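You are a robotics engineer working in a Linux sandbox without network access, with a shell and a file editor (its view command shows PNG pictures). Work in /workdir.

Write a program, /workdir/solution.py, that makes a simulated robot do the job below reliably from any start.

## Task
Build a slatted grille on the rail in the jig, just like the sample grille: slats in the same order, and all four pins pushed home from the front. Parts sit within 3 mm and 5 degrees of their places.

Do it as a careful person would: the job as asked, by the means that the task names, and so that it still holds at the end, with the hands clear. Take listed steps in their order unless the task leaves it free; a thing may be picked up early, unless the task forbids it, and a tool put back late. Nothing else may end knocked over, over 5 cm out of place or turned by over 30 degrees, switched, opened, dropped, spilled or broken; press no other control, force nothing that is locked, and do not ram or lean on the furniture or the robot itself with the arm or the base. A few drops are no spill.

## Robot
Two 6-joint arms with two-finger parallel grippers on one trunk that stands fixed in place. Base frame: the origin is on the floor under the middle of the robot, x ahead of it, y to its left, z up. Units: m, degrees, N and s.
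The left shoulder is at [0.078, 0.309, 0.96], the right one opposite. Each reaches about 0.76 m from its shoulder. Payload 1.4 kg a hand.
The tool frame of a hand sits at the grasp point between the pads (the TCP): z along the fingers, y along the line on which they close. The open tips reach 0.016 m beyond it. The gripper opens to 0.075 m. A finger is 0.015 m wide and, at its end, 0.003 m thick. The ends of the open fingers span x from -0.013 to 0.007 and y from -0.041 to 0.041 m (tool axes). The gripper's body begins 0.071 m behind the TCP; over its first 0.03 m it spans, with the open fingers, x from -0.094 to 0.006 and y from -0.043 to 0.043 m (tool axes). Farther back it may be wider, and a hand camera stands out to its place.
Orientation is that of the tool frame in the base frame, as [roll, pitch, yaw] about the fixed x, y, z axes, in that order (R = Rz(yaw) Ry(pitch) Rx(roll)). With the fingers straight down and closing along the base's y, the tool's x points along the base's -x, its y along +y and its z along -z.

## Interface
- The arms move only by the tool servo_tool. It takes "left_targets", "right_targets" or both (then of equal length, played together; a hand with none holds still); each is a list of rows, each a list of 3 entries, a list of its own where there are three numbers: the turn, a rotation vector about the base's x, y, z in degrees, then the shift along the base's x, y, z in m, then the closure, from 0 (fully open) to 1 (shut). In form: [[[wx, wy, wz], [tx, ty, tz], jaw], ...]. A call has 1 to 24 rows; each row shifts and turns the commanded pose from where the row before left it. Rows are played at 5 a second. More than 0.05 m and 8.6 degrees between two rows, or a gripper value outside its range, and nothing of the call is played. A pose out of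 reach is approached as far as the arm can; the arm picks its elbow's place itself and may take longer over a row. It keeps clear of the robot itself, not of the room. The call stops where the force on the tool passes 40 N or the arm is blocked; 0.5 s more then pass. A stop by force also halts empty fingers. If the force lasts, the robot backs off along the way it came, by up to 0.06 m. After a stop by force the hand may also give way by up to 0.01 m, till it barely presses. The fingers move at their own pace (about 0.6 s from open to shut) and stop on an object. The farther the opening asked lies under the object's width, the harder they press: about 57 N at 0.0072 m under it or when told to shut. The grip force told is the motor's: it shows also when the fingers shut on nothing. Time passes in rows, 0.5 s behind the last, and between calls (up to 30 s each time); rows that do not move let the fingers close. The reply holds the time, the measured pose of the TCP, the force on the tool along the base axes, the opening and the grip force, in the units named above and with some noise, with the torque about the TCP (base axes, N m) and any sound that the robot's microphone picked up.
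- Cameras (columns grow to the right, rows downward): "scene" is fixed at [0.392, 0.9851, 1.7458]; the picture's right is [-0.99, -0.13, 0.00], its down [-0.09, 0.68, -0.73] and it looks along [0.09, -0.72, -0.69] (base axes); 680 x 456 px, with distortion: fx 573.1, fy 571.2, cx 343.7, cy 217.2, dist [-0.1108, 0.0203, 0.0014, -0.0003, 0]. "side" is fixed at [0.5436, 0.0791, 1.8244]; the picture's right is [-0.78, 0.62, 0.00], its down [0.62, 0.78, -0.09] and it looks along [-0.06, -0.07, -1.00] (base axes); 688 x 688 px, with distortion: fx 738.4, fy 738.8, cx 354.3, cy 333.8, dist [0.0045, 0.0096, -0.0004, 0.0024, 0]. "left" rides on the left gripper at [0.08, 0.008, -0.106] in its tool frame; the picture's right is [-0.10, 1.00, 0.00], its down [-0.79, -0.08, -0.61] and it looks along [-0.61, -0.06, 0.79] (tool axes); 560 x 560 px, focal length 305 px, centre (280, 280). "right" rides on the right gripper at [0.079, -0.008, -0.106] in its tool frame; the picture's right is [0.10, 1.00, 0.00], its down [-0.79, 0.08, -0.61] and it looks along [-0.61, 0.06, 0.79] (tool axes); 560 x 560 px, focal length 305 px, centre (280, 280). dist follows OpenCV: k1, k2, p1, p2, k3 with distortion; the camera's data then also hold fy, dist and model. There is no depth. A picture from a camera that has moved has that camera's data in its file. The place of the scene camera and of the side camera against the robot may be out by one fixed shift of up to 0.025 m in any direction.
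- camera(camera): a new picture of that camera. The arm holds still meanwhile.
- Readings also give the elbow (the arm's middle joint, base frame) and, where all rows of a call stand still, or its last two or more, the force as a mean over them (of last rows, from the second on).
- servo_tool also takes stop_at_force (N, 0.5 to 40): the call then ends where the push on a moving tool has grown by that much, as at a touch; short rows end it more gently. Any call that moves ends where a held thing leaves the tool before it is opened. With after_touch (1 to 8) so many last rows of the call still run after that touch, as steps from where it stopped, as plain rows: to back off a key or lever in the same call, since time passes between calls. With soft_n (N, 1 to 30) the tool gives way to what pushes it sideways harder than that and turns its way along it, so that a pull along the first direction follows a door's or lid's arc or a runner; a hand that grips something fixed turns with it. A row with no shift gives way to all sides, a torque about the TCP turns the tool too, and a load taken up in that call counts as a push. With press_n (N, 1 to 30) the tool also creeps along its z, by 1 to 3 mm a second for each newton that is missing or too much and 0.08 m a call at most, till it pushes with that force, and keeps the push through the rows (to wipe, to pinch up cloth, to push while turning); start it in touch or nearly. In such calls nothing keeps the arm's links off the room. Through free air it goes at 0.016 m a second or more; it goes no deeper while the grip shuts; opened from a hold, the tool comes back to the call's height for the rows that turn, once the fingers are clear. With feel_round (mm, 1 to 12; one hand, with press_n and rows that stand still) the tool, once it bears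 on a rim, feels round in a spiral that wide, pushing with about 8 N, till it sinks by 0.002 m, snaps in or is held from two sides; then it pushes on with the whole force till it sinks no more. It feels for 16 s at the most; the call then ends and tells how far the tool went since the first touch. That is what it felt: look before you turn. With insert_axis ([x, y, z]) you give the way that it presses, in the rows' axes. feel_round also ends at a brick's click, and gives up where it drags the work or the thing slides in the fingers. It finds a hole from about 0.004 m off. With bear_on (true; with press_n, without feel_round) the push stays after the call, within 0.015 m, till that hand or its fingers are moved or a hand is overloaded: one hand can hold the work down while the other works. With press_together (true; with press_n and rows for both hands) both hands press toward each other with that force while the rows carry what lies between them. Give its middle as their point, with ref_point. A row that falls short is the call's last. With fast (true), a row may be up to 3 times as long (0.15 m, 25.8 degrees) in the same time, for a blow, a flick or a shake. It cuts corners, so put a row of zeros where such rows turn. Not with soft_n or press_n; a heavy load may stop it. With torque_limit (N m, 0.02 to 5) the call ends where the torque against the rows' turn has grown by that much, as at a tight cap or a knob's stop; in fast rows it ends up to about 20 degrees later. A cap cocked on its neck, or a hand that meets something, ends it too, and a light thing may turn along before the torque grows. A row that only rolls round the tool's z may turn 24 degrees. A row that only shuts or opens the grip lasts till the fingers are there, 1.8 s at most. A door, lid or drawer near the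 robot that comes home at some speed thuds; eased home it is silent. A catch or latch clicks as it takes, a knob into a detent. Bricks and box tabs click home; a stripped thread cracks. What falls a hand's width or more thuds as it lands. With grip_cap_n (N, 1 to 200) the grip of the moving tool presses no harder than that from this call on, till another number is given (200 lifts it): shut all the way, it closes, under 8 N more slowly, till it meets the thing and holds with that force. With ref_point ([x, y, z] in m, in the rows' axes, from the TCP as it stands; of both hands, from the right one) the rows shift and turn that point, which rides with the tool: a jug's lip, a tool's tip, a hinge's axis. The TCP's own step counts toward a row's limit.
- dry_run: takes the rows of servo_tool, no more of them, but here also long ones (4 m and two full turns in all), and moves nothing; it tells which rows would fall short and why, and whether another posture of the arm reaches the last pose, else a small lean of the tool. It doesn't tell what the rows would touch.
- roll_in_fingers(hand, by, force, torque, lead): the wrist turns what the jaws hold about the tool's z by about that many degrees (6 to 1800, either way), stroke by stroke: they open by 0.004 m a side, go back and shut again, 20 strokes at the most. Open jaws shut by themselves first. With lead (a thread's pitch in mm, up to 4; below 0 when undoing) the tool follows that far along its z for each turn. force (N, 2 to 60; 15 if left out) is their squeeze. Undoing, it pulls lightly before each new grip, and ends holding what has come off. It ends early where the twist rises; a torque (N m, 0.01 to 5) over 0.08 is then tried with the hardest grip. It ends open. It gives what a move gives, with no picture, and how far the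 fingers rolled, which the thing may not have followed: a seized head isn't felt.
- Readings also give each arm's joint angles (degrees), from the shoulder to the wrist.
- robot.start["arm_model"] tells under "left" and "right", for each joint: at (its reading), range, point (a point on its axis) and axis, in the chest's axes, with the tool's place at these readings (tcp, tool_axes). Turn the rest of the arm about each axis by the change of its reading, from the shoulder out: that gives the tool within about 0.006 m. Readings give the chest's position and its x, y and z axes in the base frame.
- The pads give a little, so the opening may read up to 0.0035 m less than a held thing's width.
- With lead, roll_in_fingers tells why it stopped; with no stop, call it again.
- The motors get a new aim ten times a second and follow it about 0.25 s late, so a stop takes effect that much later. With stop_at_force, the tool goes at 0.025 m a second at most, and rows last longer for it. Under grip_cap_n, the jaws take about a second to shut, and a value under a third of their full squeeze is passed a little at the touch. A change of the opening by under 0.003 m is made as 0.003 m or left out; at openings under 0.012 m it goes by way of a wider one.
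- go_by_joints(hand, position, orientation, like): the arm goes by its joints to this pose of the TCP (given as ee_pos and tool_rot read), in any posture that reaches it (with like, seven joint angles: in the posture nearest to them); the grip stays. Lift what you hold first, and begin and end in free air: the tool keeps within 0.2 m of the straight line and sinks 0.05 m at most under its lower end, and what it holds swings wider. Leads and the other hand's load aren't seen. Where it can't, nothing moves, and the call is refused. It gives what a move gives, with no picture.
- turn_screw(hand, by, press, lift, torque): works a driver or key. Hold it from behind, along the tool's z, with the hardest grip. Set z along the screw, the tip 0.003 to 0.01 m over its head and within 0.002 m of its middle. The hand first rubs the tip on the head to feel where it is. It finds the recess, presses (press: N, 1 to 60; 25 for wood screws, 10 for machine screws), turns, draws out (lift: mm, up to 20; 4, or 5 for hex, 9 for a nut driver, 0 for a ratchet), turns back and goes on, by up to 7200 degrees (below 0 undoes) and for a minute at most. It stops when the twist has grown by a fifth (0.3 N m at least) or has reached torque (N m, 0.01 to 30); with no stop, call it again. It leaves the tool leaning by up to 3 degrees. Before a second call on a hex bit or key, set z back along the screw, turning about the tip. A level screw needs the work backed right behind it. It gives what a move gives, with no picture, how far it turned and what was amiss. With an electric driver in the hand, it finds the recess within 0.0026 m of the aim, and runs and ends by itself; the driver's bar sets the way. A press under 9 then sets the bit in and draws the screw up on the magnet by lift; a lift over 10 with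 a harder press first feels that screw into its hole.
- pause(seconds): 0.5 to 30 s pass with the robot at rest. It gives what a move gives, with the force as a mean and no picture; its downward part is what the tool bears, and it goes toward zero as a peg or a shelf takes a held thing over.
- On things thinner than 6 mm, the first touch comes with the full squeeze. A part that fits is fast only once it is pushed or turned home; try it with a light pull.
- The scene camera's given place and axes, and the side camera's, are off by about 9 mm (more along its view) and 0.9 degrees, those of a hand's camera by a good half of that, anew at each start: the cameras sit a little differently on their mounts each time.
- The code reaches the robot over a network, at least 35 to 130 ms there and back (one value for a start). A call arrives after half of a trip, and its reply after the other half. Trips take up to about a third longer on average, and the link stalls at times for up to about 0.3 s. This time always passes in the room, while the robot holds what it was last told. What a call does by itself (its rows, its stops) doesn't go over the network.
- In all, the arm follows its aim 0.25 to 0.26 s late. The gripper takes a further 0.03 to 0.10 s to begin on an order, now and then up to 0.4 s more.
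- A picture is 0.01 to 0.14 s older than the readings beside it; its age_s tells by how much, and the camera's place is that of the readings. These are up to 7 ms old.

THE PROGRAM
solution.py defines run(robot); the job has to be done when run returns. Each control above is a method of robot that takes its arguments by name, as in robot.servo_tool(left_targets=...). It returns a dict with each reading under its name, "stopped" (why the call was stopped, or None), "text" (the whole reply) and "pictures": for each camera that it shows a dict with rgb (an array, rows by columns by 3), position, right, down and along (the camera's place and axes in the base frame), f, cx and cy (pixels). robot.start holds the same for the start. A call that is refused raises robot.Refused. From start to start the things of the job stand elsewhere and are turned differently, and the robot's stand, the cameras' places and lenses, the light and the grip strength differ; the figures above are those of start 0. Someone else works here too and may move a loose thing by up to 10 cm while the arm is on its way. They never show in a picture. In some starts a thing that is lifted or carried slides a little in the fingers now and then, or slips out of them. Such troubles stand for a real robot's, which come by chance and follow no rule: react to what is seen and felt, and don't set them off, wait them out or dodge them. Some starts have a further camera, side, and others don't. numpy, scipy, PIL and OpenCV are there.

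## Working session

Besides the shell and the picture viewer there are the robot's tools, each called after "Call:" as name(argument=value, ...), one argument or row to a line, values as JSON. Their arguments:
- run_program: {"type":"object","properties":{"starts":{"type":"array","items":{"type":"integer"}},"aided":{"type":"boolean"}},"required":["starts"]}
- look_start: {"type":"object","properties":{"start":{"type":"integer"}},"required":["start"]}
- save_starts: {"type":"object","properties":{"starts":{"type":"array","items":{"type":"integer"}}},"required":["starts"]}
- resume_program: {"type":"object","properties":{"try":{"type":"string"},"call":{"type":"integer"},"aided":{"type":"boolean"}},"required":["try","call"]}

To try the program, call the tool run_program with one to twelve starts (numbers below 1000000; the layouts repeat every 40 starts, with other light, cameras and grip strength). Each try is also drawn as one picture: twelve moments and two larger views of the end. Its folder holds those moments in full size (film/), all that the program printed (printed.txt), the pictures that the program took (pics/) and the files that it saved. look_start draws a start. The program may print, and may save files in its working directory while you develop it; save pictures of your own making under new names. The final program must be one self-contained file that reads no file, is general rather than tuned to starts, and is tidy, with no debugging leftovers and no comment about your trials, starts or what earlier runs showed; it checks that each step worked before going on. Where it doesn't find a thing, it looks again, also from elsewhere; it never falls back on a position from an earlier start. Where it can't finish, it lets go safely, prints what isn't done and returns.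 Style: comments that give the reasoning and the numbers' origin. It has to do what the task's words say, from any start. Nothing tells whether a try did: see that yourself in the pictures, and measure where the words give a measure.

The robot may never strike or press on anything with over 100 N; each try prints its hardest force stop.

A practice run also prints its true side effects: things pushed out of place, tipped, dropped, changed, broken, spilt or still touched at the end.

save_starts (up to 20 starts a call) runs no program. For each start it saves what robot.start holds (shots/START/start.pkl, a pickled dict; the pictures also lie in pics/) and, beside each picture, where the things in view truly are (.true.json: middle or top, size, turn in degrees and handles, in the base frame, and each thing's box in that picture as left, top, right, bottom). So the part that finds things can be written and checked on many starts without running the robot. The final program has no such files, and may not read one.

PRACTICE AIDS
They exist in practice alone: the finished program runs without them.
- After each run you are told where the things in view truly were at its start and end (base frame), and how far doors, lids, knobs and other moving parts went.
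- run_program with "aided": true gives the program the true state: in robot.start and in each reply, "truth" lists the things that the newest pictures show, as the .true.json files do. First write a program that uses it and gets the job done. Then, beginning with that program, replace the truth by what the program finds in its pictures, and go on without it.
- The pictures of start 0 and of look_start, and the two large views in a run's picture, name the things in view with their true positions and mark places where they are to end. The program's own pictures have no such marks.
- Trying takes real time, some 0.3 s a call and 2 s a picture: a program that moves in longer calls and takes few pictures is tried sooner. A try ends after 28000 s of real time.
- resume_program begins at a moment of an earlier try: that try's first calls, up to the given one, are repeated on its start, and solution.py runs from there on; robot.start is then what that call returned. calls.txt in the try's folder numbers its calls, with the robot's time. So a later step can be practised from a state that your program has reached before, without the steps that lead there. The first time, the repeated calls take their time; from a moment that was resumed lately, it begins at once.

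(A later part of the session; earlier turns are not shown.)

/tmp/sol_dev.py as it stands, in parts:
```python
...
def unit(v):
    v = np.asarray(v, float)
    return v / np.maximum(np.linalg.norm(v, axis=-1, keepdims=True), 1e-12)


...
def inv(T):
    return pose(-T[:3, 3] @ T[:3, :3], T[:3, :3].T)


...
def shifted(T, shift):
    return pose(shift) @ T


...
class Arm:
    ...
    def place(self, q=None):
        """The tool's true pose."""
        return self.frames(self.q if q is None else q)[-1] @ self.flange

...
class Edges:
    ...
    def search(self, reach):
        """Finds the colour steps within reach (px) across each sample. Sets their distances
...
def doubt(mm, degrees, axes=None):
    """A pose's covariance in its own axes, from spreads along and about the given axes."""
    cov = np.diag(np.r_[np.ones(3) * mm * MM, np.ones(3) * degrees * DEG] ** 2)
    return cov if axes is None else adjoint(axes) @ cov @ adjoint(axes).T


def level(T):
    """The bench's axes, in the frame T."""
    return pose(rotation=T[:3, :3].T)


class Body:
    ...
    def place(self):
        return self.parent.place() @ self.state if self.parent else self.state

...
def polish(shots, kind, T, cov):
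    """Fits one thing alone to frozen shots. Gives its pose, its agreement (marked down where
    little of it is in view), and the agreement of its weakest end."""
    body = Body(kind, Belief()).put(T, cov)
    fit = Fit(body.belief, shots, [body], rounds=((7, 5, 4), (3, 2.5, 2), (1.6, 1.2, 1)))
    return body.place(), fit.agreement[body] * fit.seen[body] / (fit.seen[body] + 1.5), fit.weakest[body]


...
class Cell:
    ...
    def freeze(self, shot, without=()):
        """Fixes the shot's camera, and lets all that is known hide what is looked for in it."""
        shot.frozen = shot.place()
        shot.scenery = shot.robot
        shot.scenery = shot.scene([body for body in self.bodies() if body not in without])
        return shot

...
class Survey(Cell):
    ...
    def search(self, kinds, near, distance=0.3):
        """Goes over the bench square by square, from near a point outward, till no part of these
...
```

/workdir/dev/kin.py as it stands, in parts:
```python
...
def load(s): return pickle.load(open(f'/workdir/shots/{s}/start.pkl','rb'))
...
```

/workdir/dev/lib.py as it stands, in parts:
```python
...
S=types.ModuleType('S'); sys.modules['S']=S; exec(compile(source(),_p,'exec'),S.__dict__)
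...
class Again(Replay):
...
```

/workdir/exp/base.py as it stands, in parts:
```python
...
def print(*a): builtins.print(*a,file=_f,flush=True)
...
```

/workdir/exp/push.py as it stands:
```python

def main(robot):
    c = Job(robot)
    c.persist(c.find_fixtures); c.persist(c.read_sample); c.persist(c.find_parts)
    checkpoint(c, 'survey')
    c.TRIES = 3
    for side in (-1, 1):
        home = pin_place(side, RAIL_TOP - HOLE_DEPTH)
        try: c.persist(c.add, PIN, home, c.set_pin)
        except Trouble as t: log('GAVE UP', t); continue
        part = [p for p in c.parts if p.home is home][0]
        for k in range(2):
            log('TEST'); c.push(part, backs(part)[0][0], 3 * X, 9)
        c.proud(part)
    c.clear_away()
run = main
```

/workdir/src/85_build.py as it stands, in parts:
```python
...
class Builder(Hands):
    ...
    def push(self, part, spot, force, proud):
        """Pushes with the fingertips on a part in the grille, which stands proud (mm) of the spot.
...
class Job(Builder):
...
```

```bash
cd /workdir && for s in 322 358 356 4; do echo == $s; grep -E "PUSH|STEER|PROUD|TEST|SET|TROUBLE|GAVE" runs/046_start$s/out.txt | cut -c1-90 | awk '{printf "%s%s", $0, (/STEER/ ? " |" : "\n")}' | sed 's/\[[0-9]*\] *STEER//g; s/  */ /g' | cut -c1-230; done
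```

```text
== 322
[92] PROUD pin 0.7 [[-2.9, -1.9, -0.6]]
[92] PUSH left 4.0 [ 0.87 -0.28 -0.41] [-57. -47. 102. -25. 35. -74.]
 3.3 [2.1 0.4 0.7] | 6.6 [ 6.3 -0.7 3.6] | 9.9 [ 6.6 -0.6 2.8] |[100] PUSHED [-3.3 -0.6 2.8]
[104] PROUD pin 0.74 [[-3.0, -1.2, -0.4]]
[104] PUSH left 3.4 [ 0.87 -0.26 -0.42] [-58. -47. 102. -24. 37. -81.]
 3.3 [2.6 0.3 0.7] | 6.6 [ 5.3 0.6 -0.4] | 10.0 [ 6.4 -1.4 -0.8] |[112] PUSHED [-3.6 -1.5 -0.7]
[116] PROUD pin 0.84 [[-2.7, -0.0, -0.2]]
[116] SET pin
[116] TEST
[116] PUSH left 3.6 [ 0.88 -0.19 -0.42] [-60. -47. 100. -19. 42. -84.]
 3.2 [2. 0.2 0.7] | 6.4 [5.5 0.4 1.6] | 9.6 [ 8.9 -0.4 0.8] | 12.8 [11.6 0.6 0.1] | 16.0 [12.8 -2.9 -1.6] |[126] PUSHED [-3. -2.3 -1.3]
[128] TEST
[128] PUSH left 4.0 [ 0.87 -0.22 -0.44] [-59. -47. 102. -21. 39. -96.]
 3.2 [ 2. -1. 1.3] | 6.4 [ 4.8 0.5 -0.5] | 9.6 [ 9. -0.7 0.8] | 12.8 [10.1 0.4 -0.9] | 16.0 [10.8 0.5 -0.7] |[139] PUSHED [-4.3 -1.8 0.6]
[143] PROUD pin 0.74 [[-2.6, -0.6, -1.1]]
[174] PROUD pin 0.84 [[-3.8, -2.4, -1.8]]
[174] PUSH left 3.4 [ 0.87 -0.08 -0.48] [-43. -63. 132. -34. 32. -74.]
 2.7 [ 2.6 -0. 1.3] | 5.4 [ 3.5 0.4 -1. ] | 8.1 [ 5.4 0.5 -0.7] | 10.8 [ 5.6 0.3 -1.1] |[182] PUSHED [-4.3 -1.1 0.5]
[186] PROUD pin 0.76 [[-2.5, 0.2, -0.4]]
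[186] PUSH left 2.8 [ 0.88 -0.06 -0.47] [-43. -62. 132. -35. 34. -78.]
 3.2 [3. 1. 0.2] | 6.3 [6.2 0.4 1.4] | 9.5 [ 6.4 -1. -0.6] |[194] PUSHED [-2.9 -2.1 -1.3]
[198] PROUD pin 0.74 [[-2.9, -0.1, 0.8]]
[198] PUSH left 2.8 [ 0.9 0.02 -0.44] [-46. -61. 130. -32. 42. -78.]
 3.3 [ 1.5 1.1 -0.5] | 6.6 [ 5.5 0.2 -0.2] | 9.9 [ 6.9 -1. -0.7] |[206] PUSHED [-2.9 -1.3 -1.1]
[210] PROUD pin 0.82 [[-3.1, -0.2, 0.1]]
[210] PUSH left 2.7 [ 0.89 -0.03 -0.45] [-45. -62. 131. -35. 38. -75.]
 3.4 [ 3.3 0.2 -0.3] | 6.7 [ 6.3 -0.8 0.9] | 10.1 [ 6.9 -2.1 -2. ] |[217] PUSHED [-3.7 -2.2 -1.8]
[221] PROUD pin 0.76 [[-2.9, -2.1, -0.2]]
[221] SET pin
[221] TEST
[221] PUSH left 2.7 [ 0.89 -0.04 -0.46] [-45. -63. 132. -34. 37. -76.]
 3.2 [ 2.2 -0.8 1.7] | 6.4 [ 6.5 -0.1 1.8] | 9.6 [ 9.2 -0.2 0.5] | 12.8 [11.8 0.3 0.6] | 16.0 [12.9 -2.1 -1.3] |[230] PUSHED [-3.2 -2.6 -1.5]
[232] TEST
[232] PUSH left 3.1 [ 0.88 0.03 -0.47] [-47. -63. 129. -26. 42. -75.]
 3.2 [3.4 0.1 1.6] | 6.4 [6.4 0.3 0.6] | 9.6 [9. 0.4 0.4] | 12.8 [12.1 -1.4 1.3] | 16.0 [12.8 -1.7 -0.9] |[242] PUSHED [-3.1 -2. -1.5]
[246] PROUD pin 0.8 [[-2.6, -0.3, -0.3]]
== 358
[122] PROUD pin 0.86 [[-2.8, -1.1, -1.2]]
[122] PUSH left 3.2 [ 0.94 0.03 -0.35] [-45. -35. 79. -17. 42. -78.]
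 3.3 [ 5.2 -1.4 4.7] | 6.5 [ 5.6 -1.8 3.2] | 9.8 [10.4 -0.4 1.3] |[133] PUSHED [-0. -1.9 0.2]
[137] PROUD pin 0.97 [[-0.4, 0.8, -0.8]]
[137] SET pin
[137] TEST
[137] PUSH left 1.9 [ 0.97 -0. -0.25] [-45. -32. 86. -35. 43. -90.]
 3.2 [ 2. -0.1 -0.2] | 6.4 [ 5.6 -0.3 0.5] | 9.6 [ 8.2 -0.4 0.7] | 12.8 [11.5 -0.5 1.6] | 16.0 [15. -0.2 0.1] |[147] PUSHED [ 0.4 -0.9 1.5]
[149] TEST
[149] PUSH left 1.4 [ 0.98 -0.06 -0.21] [-44. -30. 88. -43. 39. -92.]
 3.2 [ 2.8 -0.9 2.7] | 6.4 [ 6.2 -0.5 1.3] | 9.6 [ 9. -0.2 -0. ] | 12.8 [11.1 -0.8 -0.4] | 16.0 [14.6 1.1 -2.1] |[160] PUSHED [-1.3 0.4 -2.1]
[164] PROUD pin 0.96 [[-0.4, 0.1, -0.2]]
[285] PROUD pin 0.79 [[-4.0, -0.4, -0.9]]
[285] PUSH left 3.4 [ 0.89 -0.01 -0.45] [-29. -50. 102. -23. 24. -4.]
 2.7 [ 2.2 1.2 -0.1] | 5.5 [ 5.1 0.6 -0.4] | 8.2 [ 5.9 1.9 -2.2] | 11.0 [ 6.2 1.5 -4.2] |[295] PUSHED [-4.4 0.8 -3. ]
[299] PROUD pin 0.88 [[-3.9, -1.6, -1.5]]
[299] PUSH left 2.2 [ 0.89 -0.01 -0.46] [-29. -50. 101. -21. 25. -1.]
 2.7 [ 2.5 -1. 1.7] | 5.4 [4.2 0.1 0.1] | 8.2 [ 5.9 0.6 -0.7] | 10.9 [ 6.2 2.5 -3.9] |[309] PUSHED [-4.8 1.6 -3.4]
[313] PROUD pin 0.91 [[-14.5, 1.2, -2.3]]
[313] PUSH left 2.6 [ 0.94 0.1 -0.33] [-35. -44. 102. -35. 38. 30.]
 3.1 [2.4 0.6 1.2] | 6.1 [ 6.7 -0.3 2. ] | 9.2 [9. 0.1 0.4] | 12.3 [12.7 -0.3 0.4] | 15.4 [15.3 0.8 -0.6] | 18.4 [17.2 0.7 -0.8] | 21.5 [18.1 2.8 -2.4] |[325] PUSHED [-3.9 1.9 -2.6]
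[329] PROUD pin 0.52 [[0.7, 0.9, -0.6]]
[331] PROUD pin 0.94 [[-5.0, -0.1, -0.4]]
[331] PUSH left 2.4 [ 0.92 -0.15 -0.37] [-31. -45. 107. -40. 20. 55.]
 3.0 [ 2.3 -0.5 0.3] | 6.0 [ 6.1 -1. 1.1] | 9.0 [8.3 1.4 0.3] | 12.0 [ 9.5 1.7 -0. ] |[339] PUSHED [-2.3 -0.2 0.9]
[343] PROUD pin 0.76 [[3.6, 1.5, -0.5]]
[343] SET pin
[343] TEST
[343] PUSH left 1.9 [ 0.95 0.05 -0.32] [-35. -42. 102. -38. 35. 45.]
 3.2 [ 4. -0.6 1.9] | 6.4 [6. 1.4 0. ] | 9.6 [10.3 0.7 0.9] | 12.8 [12.7 0.6 0.1] | 16.0 [13.3 0.9 -0.7] |[353] PUSHED [-3.2 -0.7 0.5]
[355] TEST
[355] PUSH left 1.5 [ 0.96 0.05 -0.29] [-36. -39. 102. -43. 36. 60.]
 3.2 [2.6 0.4 1. ] | 6.4 [7. 0.1 2.2] | 9.6 [9.7 0.7 1.3] | 12.8 [13.1 0.3 0.8] | 16.0 [13.7 0.1 0.3] |[365] PUSHED [-2.3 -0. 0.6]
[369] PROUD pin 0.8 [[2.3, 1.1, -0.3]]
== 356
[94] PROUD pin 0.68 [[-2.8, -1.0, -0.9]]
[96] PROUD pin 0.76 [[-4.8, -0.4, -0.0]]
[96] PUSH left 4.6 [ 0.91 -0.11 -0.39] [-56. -41. 87. -13. 46. -74.]
 2.9 [ 2.7 -0.7 1.6] | 5.9 [ 5. -0. 1.1] | 8.8 [7.1 0. 0.2] | 11.8 [ 8.4 -1.4 -1.9] |[105] PUSHED [-0.8 -1.1 0.2]
[109] PROUD pin 0.8 [[0.2, 1.3, -0.7]]
[109] SET pin
[109] TEST
[109] PUSH left 2.8 [ 0.94 -0.05 -0.32] [-58. -38. 90. -20. 52. -91.]
 3.2 [ 2.6 0.9 -1.4] | 6.4 [ 5.7 -0.6 1.3] | 9.6 [ 9.4 -0.6 2.6] | 12.8 [12. -0.5 0.8] | 16.0 [14.8 1. -2. ] |[119] PUSHED [-1.4 -1.7 0.5]
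[121] TEST
[121] PUSH left 2.2 [ 0.96 -0.1 -0.26] [-58. -37. 92. -30. 51. -83.]
 3.2 [4. 0.7 1.3] | 6.4 [5.8 0.1 1.5] | 9.6 [ 9.3 0.1 -0.6] | 12.8 [12.2 -0.7 -0.8] | 16.0 [14.6 -0.2 -0.6] |[131] PUSHED [-1.1 -1.4 1.3]
[135] PROUD pin 0.81 [[0.4, 0.9, -0.4]]
[168] PROUD pin 0.89 [[-3.5, 0.2, -1.6]]
[168] PUSH left 3.7 [ 0.85 -0.13 -0.52] [-37. -60. 119. -24. 25. -52.]
 3.5 [ 2.8 -1. 1.7] | 7.0 [ 6.8 -0.7 1.2] | 10.5 [10.2 -0.9 0.4] |[177] PUSHED [-0.3 -1.3 0.1]
[181] PROUD pin 0.79 [[0.5, 0.7, -0.3]]
[181] SET pin
[181] TEST
[181] PUSH left 3.0 [ 0.85 -0.15 -0.5 ] [-37. -60. 122. -28. 24. -53.]
 3.2 [1.8 0.6 0.2] | 6.4 [ 5. -1. -0.2] | 9.6 [8.4 0.3 0.2] | 12.8 [12. 0.6 0.7] | 16.0 [15.1 -0.5 0. ] |[190] PUSHED [-1. -2.2 0.2]
[192] TEST
[192] PUSH left 2.9 [ 0.9 -0.1 -0.43] [-38. -56. 126. -40. 30. -75.]
 3.2 [ 2.5 -0.7 -0.3] | 6.4 [ 5.5 -0.4 0. ] | 9.6 [9.1 0.1 1.1] | 12.8 [12.4 0. -0.7] | 16.0 [14. -0.1 -2.1] |[201] PUSHED [-0.1 -0.4 1.5]
[205] PROUD pin 0.82 [[0.3, 0.8, -1.0]]
== 4
[102] PROUD pin 0.83 [[-3.2, -1.8, 0.0]]
[102] PUSH left 4.7 [ 0.83 -0.23 -0.52] [-54. -56. 111. -19. 32. -82.]
 3.4 [ 2. -0.1 0.6] | 6.8 [5.7 0.5 0.6] | 10.2 [ 6.9 -0.4 -0.9] |[109] PUSHED [-3.4 -1.1 -1.5]
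[113] PROUD pin 0.86 [[-3.3, -0.3, -0.3]]
[113] PUSH left 3.5 [ 0.92 -0.03 -0.38] [-60. -51. 107. -20. 51. -87.]
 3.4 [ 3.5 -0.5 -0. ] | 6.9 [ 6.2 0. -1. ] | 10.3 [ 7.1 -1.2 -1.5] |[120] PUSHED [-3.1 -1.6 -1.4]
[124] PROUD pin 0.78 [[-2.9, 0.4, -1.2]]
[124] PUSH left 3.5 [ 0.9 -0. -0.44] [-60. -52. 103. -9. 50. -89.]
 3.3 [ 3.4 -0.8 2. ] | 6.6 [ 6.8 -2. 2.6] | 9.9 [ 6.9 -1.7 2. ] |[131] PUSHED [-2.7 -1.9 2.1]
[135] PROUD pin 0.77 [[-2.9, -0.2, -0.9]]
[135] SET pin
[135] TEST
[135] PUSH left 3.5 [ 0.9 -0.09 -0.42] [-59. -53. 109. -20. 46. -86.]
 3.2 [ 1.1 -0.2 0.5] | 6.4 [ 4.7 -1.5 3.4] | 9.6 [ 8.2 -1.2 0. ] | 12.8 [10.7 0.1 -1.9] | 16.0 [12.9 -0.5 -1.1] |[145] PUSHED [-3.4 -1.2 -1.4]
[147] TEST
[147] PUSH left 3.7 [ 0.91 -0.04 -0.42] [-60. -52. 108. -17. 49. -98.]
 3.2 [ 2.8 0.5 -0.6] | 6.4 [ 6.4 -0.7 0.6] | 9.6 [ 7.9 0.2 -0.3] | 12.8 [11.3 0.9 0.2] | 16.0 [14.8 -1.3 0.1] |[157] PUSHED [ 0.4 -0.5 1. ]
[161] PROUD pin 0.84 [[0.3, -0.4, -0.6]]
[193] PROUD pin 0.84 [[-4.1, -1.7, -0.5]]
[193] PUSH left 3.4 [ 0.87 0.24 -0.43] [-51. -60. 118. -11. 55. -1.]
 2.8 [ 3.5 0.3 -0.7] | 5.5 [ 5.4 0.9 -1. ] | 8.3 [ 6.2 1. -0.9] | 11.1 [ 6.5 1.4 -0.9] |[202] PUSHED [-4.1 1.4 -0. ]
[206] PROUD pin 0.71 [[-3.6, 0.3, -1.2]]
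[206] PUSH left 3.8 [ 0.84 0.24 -0.48] [-51. -60. 115. -3. 53. 4.]
 2.6 [ 2.1 -1.2 -1.2] | 5.3 [ 3.6 0.6 -0.9] | 7.9 [ 5.2 0.8 -0.1] | 10.6 [ 5.4 1.1 -0.4] |[214] PUSHED [-3.8 0.3 1.3]
[218] PROUD pin 0.62 [[0.2, 1.3, 0.9]]
[220] PROUD pin 0.76 [[-3.6, -0.3, -2.0]]
[220] PUSH left 4.1 [ 0.9 0.12 -0.43] [-50. -61. 125. -24. 49. 12.]
 2.6 [ 2.6 -1. 0. ] | 5.3 [ 5.1 -0.2 0.6] | 7.9 [6.2 0.7 0.1] | 10.6 [6.7 1. 0.2] |[230] PUSHED [-1.4 -2.3 3.5]
[234] PROUD pin 0.65 [[4.7, 1.6, 3.3]]
[236] PROUD pin 0.87 [[-3.4, 0.6, -0.4]]
[236] PUSH left 3.8 [ 0.91 0.04 -0.4 ] [-48. -62. 130. -35. 45. 5.]
 3.5 [ 3.1 -0.3 -0. ] | 7.0 [6. 0.7 0.5] | 10.4 [ 6.4 0.9 -0. ] |[243] PUSHED [15.1 -7.3 20. ]
[247] PROUD pin 0.69 [[-5.5, 0.9, -0.9]]
[247] TROUBLE the pin won't go home add>set_pin>leave>see_home
[249] PROUD pin 0.68 [[-5.1, 1.1, -1.5]]
[251] PROUD pin 0.7 [[-3.9, 0.6, -0.9]]
[251] PUSH left 4.6 [ 0.9 0.07 -0.42] [-49. -62. 128. -30. 46. 10.]
 2.7 [ 2.6 -0.3 -0.1] | 5.4 [ 4.8 0.7 -0.3] | 8.2 [ 5.1 1.4 -0.3] | 10.9 [ 6.6 1.2 -0.2] |[261] PUSHED [-4.1 1.3 -0. ]
[265] PROUD pin 0.66 [[0.3, 0.2, -0.9]]
[267] PROUD pin 0.75 [[-1.8, 0.7, -1.4]]
[267] SET pin
[267] TEST
[267] PUSH left 3.5 [ 0.88 -0.02 -0.47] [-45. -68. 133. -31. 37. -9.]
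 3.2 [ 1.7 -0.6 0.6] | 6.4 [ 3.6 0.5 -0.2] | 9.6 [7.8 0.1 1.4] | 12.8 [10.5 0.2 -0.3] | 16.0 [10.9 0.4 -0.3] |[277] PUSHED [-5. 0.3 -0.4]
[279] TEST
[279] PUSH left 3.0 [ 0.89 0.07 -0.45] [-48. -65. 130. -27. 45. -8.]
 3.2 [ 2.1 -0.6 0.6] | 6.4 [5.8 0.7 1.2] | 9.6 [ 9.5 -0.6 0.3] | 12.8 [11.7 -0.5 -0.1] | 16.0 [12.1 -0.4 -0.1] |[288] PUSHED [-3.8 -0.2 -0.4]
[292] PROUD pin 0.74 [[-0.1, 0.6, -0.5]]
```

```bash
cd /workdir
cat src/50_belief.py; grep -n "^def polish" -A24 src/55_find.py; grep -n "def freeze" -A40 src/70_cell.py
```

```text
# ----------------------------------------------------------------------------
# One Kalman filter holds the arms' errors and the poses of all things
# ----------------------------------------------------------------------------

class Belief:
    """The joint covariance of the states of its members, arms and bodies."""

    def __init__(self):
        self.members, self.cov = [], np.zeros((0, 0))

    def add(self, member, size):
        self.members.append(member)
        self.cov = np.pad(self.cov, (0, size))
        return np.arange(len(self.cov) - size, len(self.cov))

    def loosen(self, index, cov, keep=1.0):
        """Keeps that share of the old error, and adds a new one."""
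        self.cov[index] *= keep
        self.cov[:, index] *= keep
        self.cov[np.ix_(index, index)] += cov


def doubt(mm, degrees, axes=None):
    """A pose's covariance in its own axes, from spreads along and about the given axes."""
    cov = np.diag(np.r_[np.ones(3) * mm * MM, np.ones(3) * degrees * DEG] ** 2)
    return cov if axes is None else adjoint(axes) @ cov @ adjoint(axes).T


def level(T):
    """The bench's axes, in the frame T."""
    return pose(rotation=T[:3, :3].T)


class Body:
    """A thing. Its state is its pose on what carries it: a fixture, a hand or the bench."""

    def __init__(self, kind, belief):
        self.kind, self.shape, self.belief = kind, kind.shape, belief
        self.index = belief.add(self, 6)
        self.state, self.parent, self.home = np.eye(4), None, None
        self.known = self.built = False
        self.agreement = 1.0  # how well the last few pictures showed it
        self.hemmed = 0       # how often no way was found to get at it

    def put(self, T, cov, parent=None):
        self.state = inv(parent.place()) @ T if parent else T
        self.parent, self.known = parent, True
        self.belief.loosen(self.index, cov, keep=0)
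        return self

    def loosen(self, cov):
        self.belief.loosen(self.index, cov)

    def rename(self, same):
        """Turns the body's frame in a way that leaves its shape as it is."""
        self.state = self.state @ same
        cov, turn = self.belief.cov, adjoint(inv(same))
        cov[self.index] = turn @ cov[self.index]
        cov[:, self.index] = cov[:, self.index] @ turn.T

    def place(self):
        return self.parent.place() @ self.state if self.parent else self.state

    def derivative(self, size):
        full = np.zeros((6, size))
        full[:, self.index] = np.eye(6)
        return full + adjoint(inv(self.state)) @ self.parent.derivative(size) if self.parent else full

    corrected = staticmethod(nudged)


class Finger:
    """Seen by the hand's own camera, the fingers tell how that sits on its mount."""

    def __init__(self, arm, side):
        self.arm, self.shape, self.way = arm, FINGERS[side], Y * side / 2

    def on_tool(self):
        return pose(self.way * (self.arm.width + self.arm.state[-1, -1]))

    def place(self):
        return self.arm.place() @ self.on_tool()

    def derivative(self, size):
        full = adjoint(inv(self.on_tool())) @ self.arm.derivative(size)
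        full[:3, self.arm.index[-1, -1]] = self.way
        return full


class Shot(Picture):
    """A picture with its camera's pose, which follows the arm's state until it is frozen."""

    def __init__(self, data, arm):
        super().__init__(data)
        self.arm, self.frozen = arm, None
        self.scenery = []  # what hides things, in the camera's frame

    def place(self):
        return self.arm.place() @ self.arm.lens() if self.frozen is None else self.frozen

    def derivative(self, size):
        if self.frozen is not None:
            return np.zeros((6, size))
        full = adjoint(inv(self.arm.lens())) @ self.arm.derivative(size)
        full[:, self.arm.index[Arm.MOUNT]] = np.eye(6)
        full[:3, self.arm.index[Arm.JITTER, :3]] = np.eye(3)
        return full

    def scene(self, things):
        back = inv(self.place())
        return [(thing.shape, back @ thing.place()) for thing in things] + self.scenery

    def links(self, things, size):
        """For each thing, the camera's twist against it by each unknown."""
        camera = self.derivative(size)
        return [camera - adjoint(T) @ thing.derivative(size) for thing, (_, T) in zip(things, self.scene(things))]


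class Fit:
    """Moves a belief's members until the edges of the given things lie on those in the shots.
    Pairings are loose at first and tighten to a pixel. Then either keep() or undo()."""

    ROUNDS = ((12, 9, 7, 5), (4, 3, 2.2), (1.6, 1.2, 1, 1))  # px
    NOISE = 0.8  # px, the scatter of single samples

    def __init__(self, belief, shots, things, guesses=(), rounds=ROUNDS):
        self.belief, self.things = belief, things
        self.prior = [member.state for member in belief.members]
        self.size = len(belief.cov)
        self.change, self.information = np.zeros(self.size), np.zeros_like(belief.cov)
        for _ in range(3 if guesses else 0):
            self.start_from(shots[0], guesses)
        widest = np.inf
        for spreads in rounds:
            if widest > spreads[-1] or spreads is rounds[-1]:
                edges = [self.sample(shot, spreads[0]) for shot in shots]
                widest = max(found.spread.max(initial=1) for found in edges)
                for spread in spreads:
                    if spread <= max(widest, spreads[-1]):
                        self.step(shots, edges, spread)
        self.judge(shots, edges)

    def solve(self, terms):
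        """Terms are (link, information, pull) of the camera's twist against a thing."""
        self.information = sum(link.T @ weight @ link for link, weight, _ in terms)
        pull = sum(link.T @ pull for link, _, pull in terms) + self.information @ self.change
        cov = self.belief.cov
        self.apply(cov @ np.linalg.solve(np.eye(self.size) + self.information @ cov, pull))

    def apply(self, change):
        self.change = change
        for member, state in zip(self.belief.members, self.prior):
            member.state = member.corrected(state, change[member.index])

    def start_from(self, shot, guesses):
        """Guesses are rough poses of things in the camera's frame; they only set the start."""
        terms = []
        for thing, link, (_, T) in zip(self.things, shot.links(self.things, self.size), shot.scene(self.things)):
            if thing in guesses:
                weight = np.linalg.inv(doubt(2, 1, T))
                terms.append((link, weight, -weight @ adjoint(T) @ twist_between(T, guesses[thing])))
        self.solve(terms)

    def sample(self, shot, most):
        scene = shot.scene(self.things)
        edges = Edges(shot, scene, range(len(self.things)))
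        slope = edges.moved(scene)[1]
        cov = np.array([link @ self.belief.cov @ link.T for link in shot.links(self.things, self.size)])
        edges.spread = np.sqrt(1 + np.einsum("ni,nij,nj->n", slope, cov[edges.owner], slope))
        # The samples of one edge share its errors, so a long edge counts as a few samples only,
        # and as fewer yet where it is rounded: light and shade shift it within the rounding.
        _, line, count = np.unique(edges.line, return_inverse=True, return_counts=True)
        edges.length = count[line]
        edges.share = 1 / (1 + edges.length * (1 + edges.rounding ** 2) / 4)
        return edges.search(2.5 * np.minimum(edges.spread, most) + 1)

    def step(self, shots, all_edges, most):
        terms = []
        for shot, edges in zip(shots, all_edges):
            spread = np.minimum(edges.spread, most)
            offset, slope = edges.moved(shot.scene(self.things))
            gap, trust = edges.match(offset, spread)
            weighted = slope.T * trust * edges.share / (self.NOISE * spread) ** 2
            for number, link in enumerate(shot.links(self.things, self.size)):
                mine = edges.owner == number
                terms.append((link, weighted[:, mine] @ slope[mine], weighted[:, mine] @ gap[mine]))
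        self.solve(terms)

    def judge(self, shots, all_edges):
        """Sets how much of each thing's edges was in view, and the share of that which was found,
        also for its two ends and its middle apart. Creases between faces of one colour often
        don't show, so they count less."""
        seen, found = np.zeros((2, len(self.things), 3))
        half = np.array([np.abs(thing.shape.solids[0].corners[:, 1]).max() for thing in self.things])
        for shot, edges in zip(shots, all_edges):
            offset = edges.moved(shot.scene(self.things))[0]
            trust = edges.match(offset, 1.0)[1]
            weight = np.where(edges.crease, 0.3, 1) / np.sqrt(1 + edges.length / 4)
            zone = edges.owner, np.digitize(edges.local[:, 1] / half[edges.owner], (-0.93, 0.93))
            np.add.at(seen, zone, weight)
            np.add.at(found, zone, weight * ramp(trust, 0.2, 0.55))
            shot.debug = (edges, offset, None, trust)  #DBG
        self.seen = dict(zip(self.things, seen.sum(1)))
        self.agreement = dict(zip(self.things, found.sum(1) / (seen.sum(1) + 1e-9)))
        self.weakest = dict(zip(self.things, ((found + 0.2) / (seen + 0.5)).min(1)))

    def overall(self, things):
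        return sum(self.agreement[thing] * self.seen[thing] for thing in things) \
            / (sum(self.seen[thing] for thing in things) + 1e-9)

    def keep(self):
        cov = self.belief.cov
        cov = np.linalg.solve(np.eye(self.size) + cov @ self.information, cov)
        self.belief.cov = (cov + cov.T) / 2

    def undo(self):
        self.apply(np.zeros(self.size))


def polish(shots, kind, T, cov):
    """Fits one thing alone to frozen shots. Gives its pose, its agreement (marked down where
    little of it is in view), and the agreement of its weakest end."""
    body = Body(kind, Belief()).put(T, cov)
    fit = Fit(body.belief, shots, [body], rounds=((7, 5, 4), (3, 2.5, 2), (1.6, 1.2, 1)))
    return body.place(), fit.agreement[body] * fit.seen[body] / (fit.seen[body] + 1.5), fit.weakest[body]
193:    def freeze(self, shot, without=()):
194-        """Fixes the shot's camera, and lets all that is known hide what is looked for in it."""
195-        shot.frozen = shot.place()
196-        shot.scenery = shot.robot
197-        shot.scenery = shot.scene([body for body in self.bodies() if body not in without])
198-        return shot
199-
200-    def learn(self, shot, guesses=()):
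201-        """Updates the belief from a new shot. Things that aren't where they should be are left
202-        out, and shot.agreement tells which those are."""
203-        shot.frozen, shot.agreement, shot.seen = None, {}, {}
204-        things, amiss = [Finger(shot.arm, side) for side in (1, -1)] + self.bodies(), []
205-        if not shot.arm.sighted:
206-            self.sight_fingers(shot, things[:2])
207-        guesses = self.get_bearings(shot, things, dict(guesses))
208-        while things:
209-            shot.scenery = shot.robot[2:]
210-            shot.scenery = shot.scene(amiss)
211-            fit = Fit(self.belief, [shot], things, {key: guesses[key] for key in guesses if key in things})
212-            shot.agreement.update(fit.agreement)
213-            shot.seen.update(fit.seen)
214-            wrong = [thing for thing in things if fit.seen[thing] > 0 and fit.agreement[thing] < 0.4]
215-            if not wrong:
216-                fit.keep()
217-                break
218-            fit.undo()
219-            amiss += wrong
220-            things = [thing for thing in things if thing not in wrong]
221-        for body in self.bodies():
222-            body.agreement += (shot.seen[body] > 3) * (shot.agreement[body] - body.agreement) / 2
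223-        log_shot(self, shot, fit)  #DBG
224-        return self.freeze(shot)
225-
226-    def sight_fingers(self, shot, fingers):
227-        """A camera may sit a centimetre off its place, too far for one fit; so several start
228-        from places round it."""
229-        arm, usual = shot.arm, shot.arm.state
230-        shot.scenery = []
231-
232-        def agreement(shift):
233-            arm.state = usual.copy()
```

```bash
cd /workdir && cat > dev/t2.py <<'E'
import glob,re
rows=[]
for f in sorted(glob.glob('/workdir/runs/0[34]*/out.txt')):
    run=f.split('/')[-2]
    if run[:3] not in ('033','034','036','043','045'): continue
    L=[l for l in open(f) if re.search(r'PROUD pin|PUSHED|SET |PUSH ',l)]
    k=max([i for i,l in enumerate(L) if 'SET top' in l] or [len(L)])
    seq=[];cur=[]
    for l in L[k+1:]:
        if 'PROUD' in l:
            m=re.search(r'pin ([\d.]+) \[\[(-?[\d.]+)',l)
            if float(m[1])>0.68: cur.append(f'{float(m[2]):.0f}')
        elif 'PUSHED' in l: cur.append('P(%.0f)'%float(re.search(r'PUSHED \[ *(-?[\d.]+)',l)[1]))
        elif 'SET' in l: seq.append(' '.join(cur)); cur=[]
    if seq: print(run[:3],run[9:],' | '.join(seq))
E
./py dev/t2.py; grep -n "PIN" src/25_parts.py; grep -n "def pin_shape" -A14 src/25_parts.py
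```

```text
033 126 -2 P(-1) 0 | -3 P(0) 0 | -2 P(-3) -2 | -2 P(-2) -1 | -2 P(2) -1 | -2 | -0 | -2 P(-3) 1
033 129 -6 P(1) 0 | -11 7 P(2) -1 | -4 P(-2) -3 P(1) -1 | 5 P(-1) -2 P(2) -1 | -0 | -1 | 0 | -1
033 137 -3 P(0) 0 | -2 P(1) 1 | -3 P(-1) -0 | -3 P(0) 1 | -0 | -2 | -0 | -1
033 148 -1 -6 P(-1) -0 | 4 P(-1) -0 | -3 P(-1) 0 | -6 P(6) 1 | 0 | -2 P(1) -1 | -0 | 0
033 163 3 P(1) 0 | -5 P(2) -0 | -2 P(1) 0 | -2 P(4) 2 | 0 | -0 | -0 | -2
033 174 -4 P(0) 1 | P(1) -0 | -1 P(-1) -0 | 7 P(4) -1 | -0 | -1 | -0 | -1
033 175 -5 P(0) 1 | -6 P(-0) 0 | -5 P(-2) -2 P(1) 0 | -3 P(1) 0 | -0 | -2 P(0) -1 | -1 | -0
033 176 3 P(1) -0 | 4 P(2) -0 | -5 P(6) -0 | -1 P(2) 0 | 1 | -1 | -0 | 0
033 178 -2 P(0) 0 | -3 P(0) 0 | -1 P(-3) 1 | -2 P(-0) -0 | -1 | 0 | -0 | 0
033 179 -4 P(-0) 0 | -4 P(1) -1 | -3 P(-1) 0 | -3 P(-0) 0 | 0 | -0 | 0 | -0
033 181 -3 P(0) 1 | -9 P(2) -0 | -1 P(-1) 0 | -4 P(0) -1 | -1 | -1 | -1 | -0
033 184 -7 P(-0) 0 | 15 P(1) 0 | -2 P(-2) -1 | -5 P(-2) 0 | 0 | -0 | 1 | -0
034 200 -4 P(-0) -1 | -8 P(1) -1 | -3 P(-1) -0 | -4 P(3) -4 P(4) -2 | -0 | -0 | -0 | -2 P(-0) 1
034 203 -5 P(1) -0 | -4 P(-0) 0 | -4 P(1) -0 | -2 P(2) 1 | -0 | -1 | -0 | 0
034 207 -4 P(1) 0 | -4 P(1) -0 | -2 P(-1) -0 | -4 P(0) 0 | -1 | -0 | -0 | 1
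034 209 -3 P(-0) -0 | -5 P(-0) 0 | -1 P(-2) -1 | -3 P(3) -3 P(4) -0 | -0 | -1 | -1 | -0
034 210 -4 P(1) 0 | 1 P(1) -1 | -3 P(-1) -0 | -4 P(4) -3 P(5) -3 P(-2) -0 | -1 | -1 | -0 | -0
034 211 0 P(0) -0 | -4 P(1) 0 | -3 P(0) 0 | P(4) -1 | -1 | -0 | -0 | -2 P(-3) 1
034 228 -4 P(-0) -1 | -6 P(0) -1 | -5 P(-4) -2 P(-3) 0 | -3 P(4) 0 | -0 | -0 | 0 | -1
034 229 -6 P(0) 0 | -3 P(-0) -1 | -3 P(-1) 0 | -1 P(-1) -0 | -0 | -0 | -0 | 0
034 231 -5 P(1) -0 | -4 P(0) 0 | -5 P(-2) -0 | -2 P(1) 0 | -0 | -0 | 0 | 0
036 241 -4 P(-0) 0 | -3 P(2) -1 | -4 P(2) -1 | -3 P(-0) 0 | 2 | -0 | -2 P(-1) -1 | -0
036 244 -4 P(1) -0 | -4 P(1) -1 | -2 P(-2) -0 | -0 P(-2) -0 | -0 | -0 | -3 P(-2) -1 | 0
036 247 -4 P(1) -0 | -3 P(2) 0
036 253 -4 P(0) 0 | -5 P(1) -0 | -2 P(1) 0 | -6 P(4) -3 P(0) -1 | -1 | -0 | -0 | -1
036 254 -4 P(0) 1 | -3 P(0) 0 | -4 P(2) -0 | -1 P(2) -0 | -0 | -1 | -1 | -0
036 256 -0 P(-0) -1 | -4 P(1) -0 | -2 P(-0) 1 | -3 P(1) 1 | -1 | -0 | 1 | -1
036 258 -4 P(-0) 0 | 4 P(1) -0 | -1 P(-0) 0 | -3 P(2) -0 | -1 | -0 | 0 | -0
036 259 -3 P(-1) -1 | -3 P(1) -0 | -3 P(-3) -2 | -3 P(0) -1 | -0 | -0 | -2 P(-2) 0 | -0
036 264 -3 P(-0) -0 | 15 P(0) -0 | -3 P(-2) 0 | -3 P(-0) 0 | -0 | -0 | 0 | 0
036 272 -3 P(-0) -0 | -2 P(0) -0 | -1 P(-2) 1 | -2 P(-0) 0 | -0 | -0 | -0 | 0
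036 275 -3 P(-0) -0 | -3 P(1) -0 | -2 P(-1) 1 | -2 P(-1) 0 | -0 | -0 | -1 | 1
043 283 -4 P(-0) 0 | -7 P(1) -0 | -3 P(0) 1 | -6 P(-3) -2 P(4) -0 | -1 | -1 | -0 | -0
043 288 -3 P(0) 0 | -2 P(-0) -0 | -2 P(4) 0 | -2 P(-0) 0 | -0 | -1 | -1 | 0
043 291 2 P(1) 1 | -4 P(-0) -0 | -1 P(-2) 1 | -2 P(-1) 1 | 0 | -0 | 0 | 0
043 294 -3 P(0) 0 | -2 P(3) -0 | -3 P(4) -0 | -4 P(3) -4 P(-0) 0 | -0 | -1 | -1 | 0
043 299 -6 P(-0) 0 | -2 P(1) -0 | -2 P(3) -0 | -6 P(3) -1 | -1 | -0 | -1 | -1
043 300 -3 P(0) 0 | -2 P(1) 0 | -1 P(-2) -0 | -2 P(4) -1 | -0 | -1 | -0 | -0
043 302 -4 P(0) 1 | -4 P(-1) -0 | -1 P(-2) -1 | -4 P(-1) 1 | -0 | -0 | -0 | 0
043 303 -3 P(1) 0 | -4 P(0) 0 | -2 P(-4) -1 | -5 P(-3) -2 P(-1) -2 | -0 | -1 | -0 | -3 P(-1) -2
043 306 -3 P(-0) -1 | -4 P(-1) 0 | -3 P(-1) -1 | -1 P(4) -0 | 0 | -0 | -3 P(3) -1 | 0
043 307 -3 P(-1) 0 | -3 P(1) 0 | -2 P(-2) 0 | -3 P(-2) 0 | -0 | -1 | 1 | -1
043 308 -3 P(0) 2 | -2 P(0) 0 | -3 P(-4) -2 | -4 P(4) -4 P(5) -0 | -1 | -2 P(1) -0 | -3 P(-1) 0 | -1
045 322 -3 P(-0) 0 | -4 P(0) -1 | -5 P(-3) -2
045 325 -3 P(-1) -0 | -4 P(-0) 0 | -2 P(-1) 0 | -2 P(5) -1 | -0 | -0 | -0 | -1
045 336 -1 P(1) 0 | -3 P(1) -0 | -3 P(-2) 0 | -2 P(4) -2 | -0 | -0 | -2 | -3 P(-1) -0
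045 345 -5 P(-1) -0 | -3 P(1) -1 | -2 P(-1) -0 | -2 P(-1) -0 | -1 | 0 | 0 | -0
045 353 -2 P(2) 1 | -3 P(0) -0 | -0 P(-2) 1 | -4 P(-1) 1 | 0 | 0 | -0 | 0
045 354 -3 P(1) 1 | -8 -5 P(1) -0 | -0 P(5) -1 | -3 P(-2) 0 | 0 | -0 | 0 | -0
045 356 -1 P(-0) -0 | -1 P(2) -1 | -3 P(-6) -4 P(-5) -2 | -6 P(-5) -1 | -2 | -0 | -3 P(-1) 0 | -5 P(-1) -1
045 357 -4 P(0) 0 | -3 P(1) 1 | -3 P(1) 1 | -6 P(-1) -1 | -1 | -0 | -0 | 0
045 358 -4 P(1) -0 | -2 -3 P(2) -0 | -2 P(-2) 0 | -2 P(5) -2 P(4) -3 P(3) -3 P(-1) -0 | -0 | -2 | -1 | 1
045 359 -4 P(0) -0 | -4 P(2) -1 | -3 P(-2) -0 | -2 P(-1) 1 | -1 | -0 | 0 | 1
34:        shape.patch(place, X, Y, ring(3.5, 8), PINE, BLUE).screws.append(np.multiply(place, MM))
39:    shape = add_rail(Shape(), 40, RAIL_TOP).box(40, 125, (0, 40), PINE, 0.8)
41:        shape.box(14, (side * 100.5, side * 122), (40, 140), PINE, 0.8)
42:        shape.box((side * 9.5, side * 30), 70, (40, 68), PINE, 0.8)
48:    shape = Shape().box(112, 60, (0, 8), PINE, 0.8)
51:        shape.box(ridge, 60, (8, 12), PINE, 0.8)
58:    return add_screws(Shape().box(18, 90, (0, 16), PINE, 0.8), [(-12, 84, 16), (12, -84, 16)]).done()
63:    shape = Shape().box(39.5, 110, (0, 39.5), PINE, 0.8).bulk(3, 80, (low, high), ANY)
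73:        shape.box(3.85, (end * SHOULDER, end * (SHOULDER + TENON)), (-9, 5), PINE, 0.8)
76:                        ring(3.3, 10), PINE, HOLE)
99:           Shape().box(9, 100, (64, RAIL_TOP), BEECH).box(40, 125, (0, 40), PINE))
100:RACK = Kind("rack", rack_shape(veiled=True), END_FOR_END, [UPRIGHT], Shape().box(112, 60, (0, 12), PINE))
104:              Shape().box(39.5, 110, (0, 40), PINE).box(9, 100, (40, 291), BEECH))
108:PIN = Kind("pin", pin_shape(), [spin(Z, a) for a in range(0, 360, 15)], [spin(Y, 79), UPRIGHT, UPSIDE_DOWN])
80:def pin_shape():
81-    """The origin is under the head, and the shaft points along -z."""
82-    return Shape().rod((6.2, 5.2), (0, 9), WALNUT).rod((2.8, 2.8), (-17, 0), WALNUT).done()
83-
84-
85-class Kind:
86-    """A sort of thing: its shape, the turns that leave it the same, the ways it can lie, and
87-    a rough shape by which to spot it."""
88-
89-    def __init__(self, name, shape, same, rests, rough=None):
90-        self.name, self.shape, self.same = name, shape, np.array(same)
91-        self.rests = [shifted(T, -Z * at(T, shape.corners)[:, 2].min()) for T in rests]
92-        self.rough = rough.done() if rough else shape
93-        self.half = self.rough.corners.max(0)
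94-
```

```bash
cd /workdir && cat > dev/t3.py <<'E'
"replays an experiment and stores what each pin measurement saw"
from lib import *
import copy
run=sys.argv[1]
exec(compile(open('/workdir/exp/push.py').read(),'push','exec'),S.__dict__)
out=[]
old=S.Job.confirm
def confirm(self,shots,part,slack,gain=0.15):
    if sys._getframe(1).f_code.co_name=='proud':
        sh=[]
        for s in shots:
            keep=s.frozen,s.scenery
            t=copy.copy(self.freeze(s,without=[part])); t.arm=None; t.agreement=t.seen=t.debug=None; s.frozen,s.scenery=keep
            sh.append(t)
        r=old(self,shots,part,slack,gain)
        out.append((S.CALLS[0],sh,self.jig.place()@part.home,part.place(),r))
        return r
    return old(self,shots,part,slack,gain)
S.Job.confirm=confirm
try: S.main(Again(run))
except Done: pass
print(run,len(out),S.CALLS[0])
pickle.dump(out,open(f'/tmp/{run}.pkl','wb'))
E
(./py dev/t3.py 046_start358; ./py dev/t3.py 046_start356) 2>&1 | tail -5 & (./py dev/t3.py 046_start322;  ./py dev/t3.py 046_start4) 2>&1 | tail -5; wait; ls -la /tmp/046*
```

```text
046_start322 10 250
046_start4 17 296
046_start358 10 372
046_start356 7 209
-rw-r--r-- 1 agent agent 371316528 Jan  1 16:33 /tmp/046_start322.pkl
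-rw-r--r-- 1 agent agent 241757290 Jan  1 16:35 /tmp/046_start356.pkl
-rw-r--r-- 1 agent agent 352808222 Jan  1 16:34 /tmp/046_start358.pkl
-rw-r--r-- 1 agent agent 556402104 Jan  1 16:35 /tmp/046_start4.pkl
```

```bash
cd /workdir && cat > dev/t4.py <<'E'
from lib import *
for run in sys.argv[1:]:
    out=pickle.load(open(f'/tmp/046_start{run}.pkl','rb')); print('==',run)
    for n,shots,home,T,r in out:
        def pr(T): return (S.inv(home)@T)[2,3]*1000
        row=[]
        for d in (0,2,4,6,9):
            T0=S.shifted(home,-S.X*d/1000)
            P,score,_=S.polish(shots,S.PIN,T0,S.doubt((1,.7,.7),2,S.level(home)))
            row.append(f'{pr(P):5.1f}:{score:.2f}')
        ang=[round(float(np.degrees(np.arccos(abs(S.unit(s.frozen[:3,3]-home[:3,3])@home[:3,2]))))) for s in shots]
        print(n,f'was {pr(T):5.1f}:{r:.2f} |',' '.join(row),ang)
    del out
E
./py dev/t4.py 358 322 4 356
```

```text
== 358
122 was   2.9:0.86 |   0.7:0.45   2.3:0.64   3.7:0.89   5.6:0.66   9.3:0.46 [9, 66]
137 was   0.4:0.97 |   0.4:0.91   0.8:0.94   1.5:0.93   5.0:0.66   9.1:0.63 [22, 44]
164 was   0.4:0.96 |   0.3:0.94   0.8:0.94   1.3:0.94   6.7:0.63   9.0:0.66 [22, 44]
285 was   4.0:0.79 |   0.9:0.40   3.6:0.80   4.1:0.79   5.2:0.71   7.3:0.37 [6, 76]
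299 was   3.9:0.88 |   0.4:0.66   2.3:0.68   4.1:0.68   6.0:0.68   8.8:0.72 [12, 53]
313 was  14.9:0.91 |   0.7:0.55   2.5:0.50   4.3:0.71   6.1:0.72   8.8:0.62 [13, 53]
329 was  -0.7:0.52 |  -0.4:0.54   1.9:0.44   4.6:0.86   6.3:0.83   8.8:0.83 [19, 53]
331 was   5.0:0.94 |  -0.4:0.58   3.7:0.87   4.9:0.89   6.0:0.91   8.8:0.83 [31]
343 was  -3.6:0.76 |   2.1:0.83   3.2:0.85   4.2:0.88   5.1:0.87   8.4:0.71 [35, 53]
369 was  -2.3:0.80 |  -0.9:0.49   3.4:0.86   4.7:0.90   6.1:0.88   8.1:0.81 [27, 53]
== 322
92 was   3.0:0.70 |   1.1:0.45   2.9:0.68   3.4:0.64   5.8:0.47   9.8:0.29 [4, 69]
104 was   3.0:0.74 |   0.7:0.48   3.1:0.67   3.3:0.65   5.6:0.51   9.6:0.45 [7, 69]
116 was   2.7:0.84 |  -0.7:0.57   2.7:0.77   2.9:0.78   5.3:0.59   7.9:0.49 [11, 69]
143 was   2.7:0.74 |   1.4:0.54   2.6:0.72   2.9:0.79   5.7:0.62   7.9:0.53 [17, 69]
174 was   3.9:0.84 |   0.9:0.54   3.3:0.74   3.7:0.78   4.3:0.74   8.5:0.42 [7, 77]
186 was   2.5:0.76 |   1.1:0.62   2.5:0.73   2.7:0.73   4.1:0.63   7.6:0.45 [18, 77]
198 was   2.9:0.74 |   1.0:0.65   2.7:0.80   2.7:0.84   4.0:0.76   7.7:0.46 [21, 77]
210 was   3.1:0.82 |   0.9:0.64   3.0:0.80   3.0:0.81   4.1:0.77   9.2:0.46 [23, 77]
221 was   2.9:0.76 |   2.2:0.76   2.8:0.76   3.0:0.76   4.1:0.73   8.4:0.48 [21, 77]
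246 was   2.6:0.80 |   2.0:0.64   2.5:0.78   2.7:0.85   4.0:0.79   8.4:0.50 [22, 77]
== 4
102 was   3.2:0.83 |   0.8:0.61   2.7:0.79   3.2:0.81   5.9:0.64   8.8:0.63 [8, 60]
113 was   3.3:0.86 |  -0.1:0.63   3.3:0.83   3.5:0.82   6.3:0.65   7.7:0.64 [8, 60]
124 was   2.9:0.78 |   1.0:0.62   3.0:0.72   3.2:0.78   5.2:0.63   8.0:0.66 [19, 60]
135 was   2.9:0.77 |  -0.7:0.61   2.7:0.70   3.1:0.75   5.9:0.58   8.7:0.58 [19, 60]
161 was  -0.2:0.84 |  -0.0:0.83   0.8:0.80   4.1:0.60   5.2:0.52   8.4:0.47 [19, 60]
193 was   4.2:0.84 |  -0.4:0.51   3.3:0.58   4.1:0.64   4.6:0.56  11.2:0.39 [6, 88]
206 was   3.6:0.71 |   0.3:0.52   3.4:0.73   3.6:0.68   3.9:0.65  10.6:0.34 [13, 88]
218 was  -0.2:0.62 |   0.1:0.50   3.5:0.80   3.6:0.80   3.8:0.72  10.8:0.40 [16, 88]
220 was   3.6:0.76 |   1.2:0.70   2.5:0.78   3.9:0.73   5.6:0.72   7.9:0.57 [29]
234 was  -4.6:0.65 |   0.1:0.48   3.4:0.69   3.7:0.69   3.9:0.62  10.7:0.37 [20, 88]
236 was   3.4:0.87 |   2.0:0.79   3.0:0.83   3.7:0.87   4.5:0.78   9.3:0.42 [45]
247 was   5.5:0.69 |   0.4:0.48   0.1:0.52   5.5:0.68   5.6:0.69   6.4:0.62 [19, 88]
249 was   5.2:0.68 |   0.2:0.48   0.2:0.54   5.1:0.68   5.5:0.68   6.8:0.55 [19, 88]
251 was   3.9:0.70 |   1.5:0.53   2.8:0.63   4.4:0.71   5.4:0.75   8.7:0.49 [38]
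265 was  -0.3:0.66 |   0.0:0.56   3.5:0.84   3.6:0.82   3.9:0.78  10.8:0.41 [21, 88]
267 was   1.8:0.75 |   1.1:0.67   2.1:0.68   3.9:0.72   4.9:0.71   8.7:0.39 [37]
292 was   0.1:0.74 |   0.4:0.62   3.3:0.77   3.7:0.80   3.9:0.77  10.9:0.42 [14, 88]
== 356
94 was   2.8:0.68 |   1.0:0.57   2.5:0.63   3.4:0.72   4.0:0.80  10.4:0.52 [10, 58]
96 was   4.8:0.76 |   0.8:0.49   2.3:0.47   4.8:0.74   5.9:0.76   8.5:0.88 [34]
109 was  -0.1:0.80 |  -0.3:0.75   0.1:0.76   5.3:0.66   5.6:0.64   8.5:0.60 [15, 58]
135 was  -0.4:0.81 |  -0.3:0.80   0.0:0.80   4.6:0.53   5.8:0.61   9.4:0.46 [20, 58]
168 was   3.5:0.89 |   0.7:0.48   3.3:0.63   4.0:0.82   4.3:0.84   8.2:0.47 [5, 64]
181 was  -0.5:0.79 |  -0.4:0.73  -0.1:0.79   3.6:0.42   4.2:0.35   9.1:0.41 [8, 64]
205 was  -0.2:0.82 |   0.1:0.79  -0.1:0.79   3.6:0.48   3.7:0.53   8.4:0.54 [18, 64]
```

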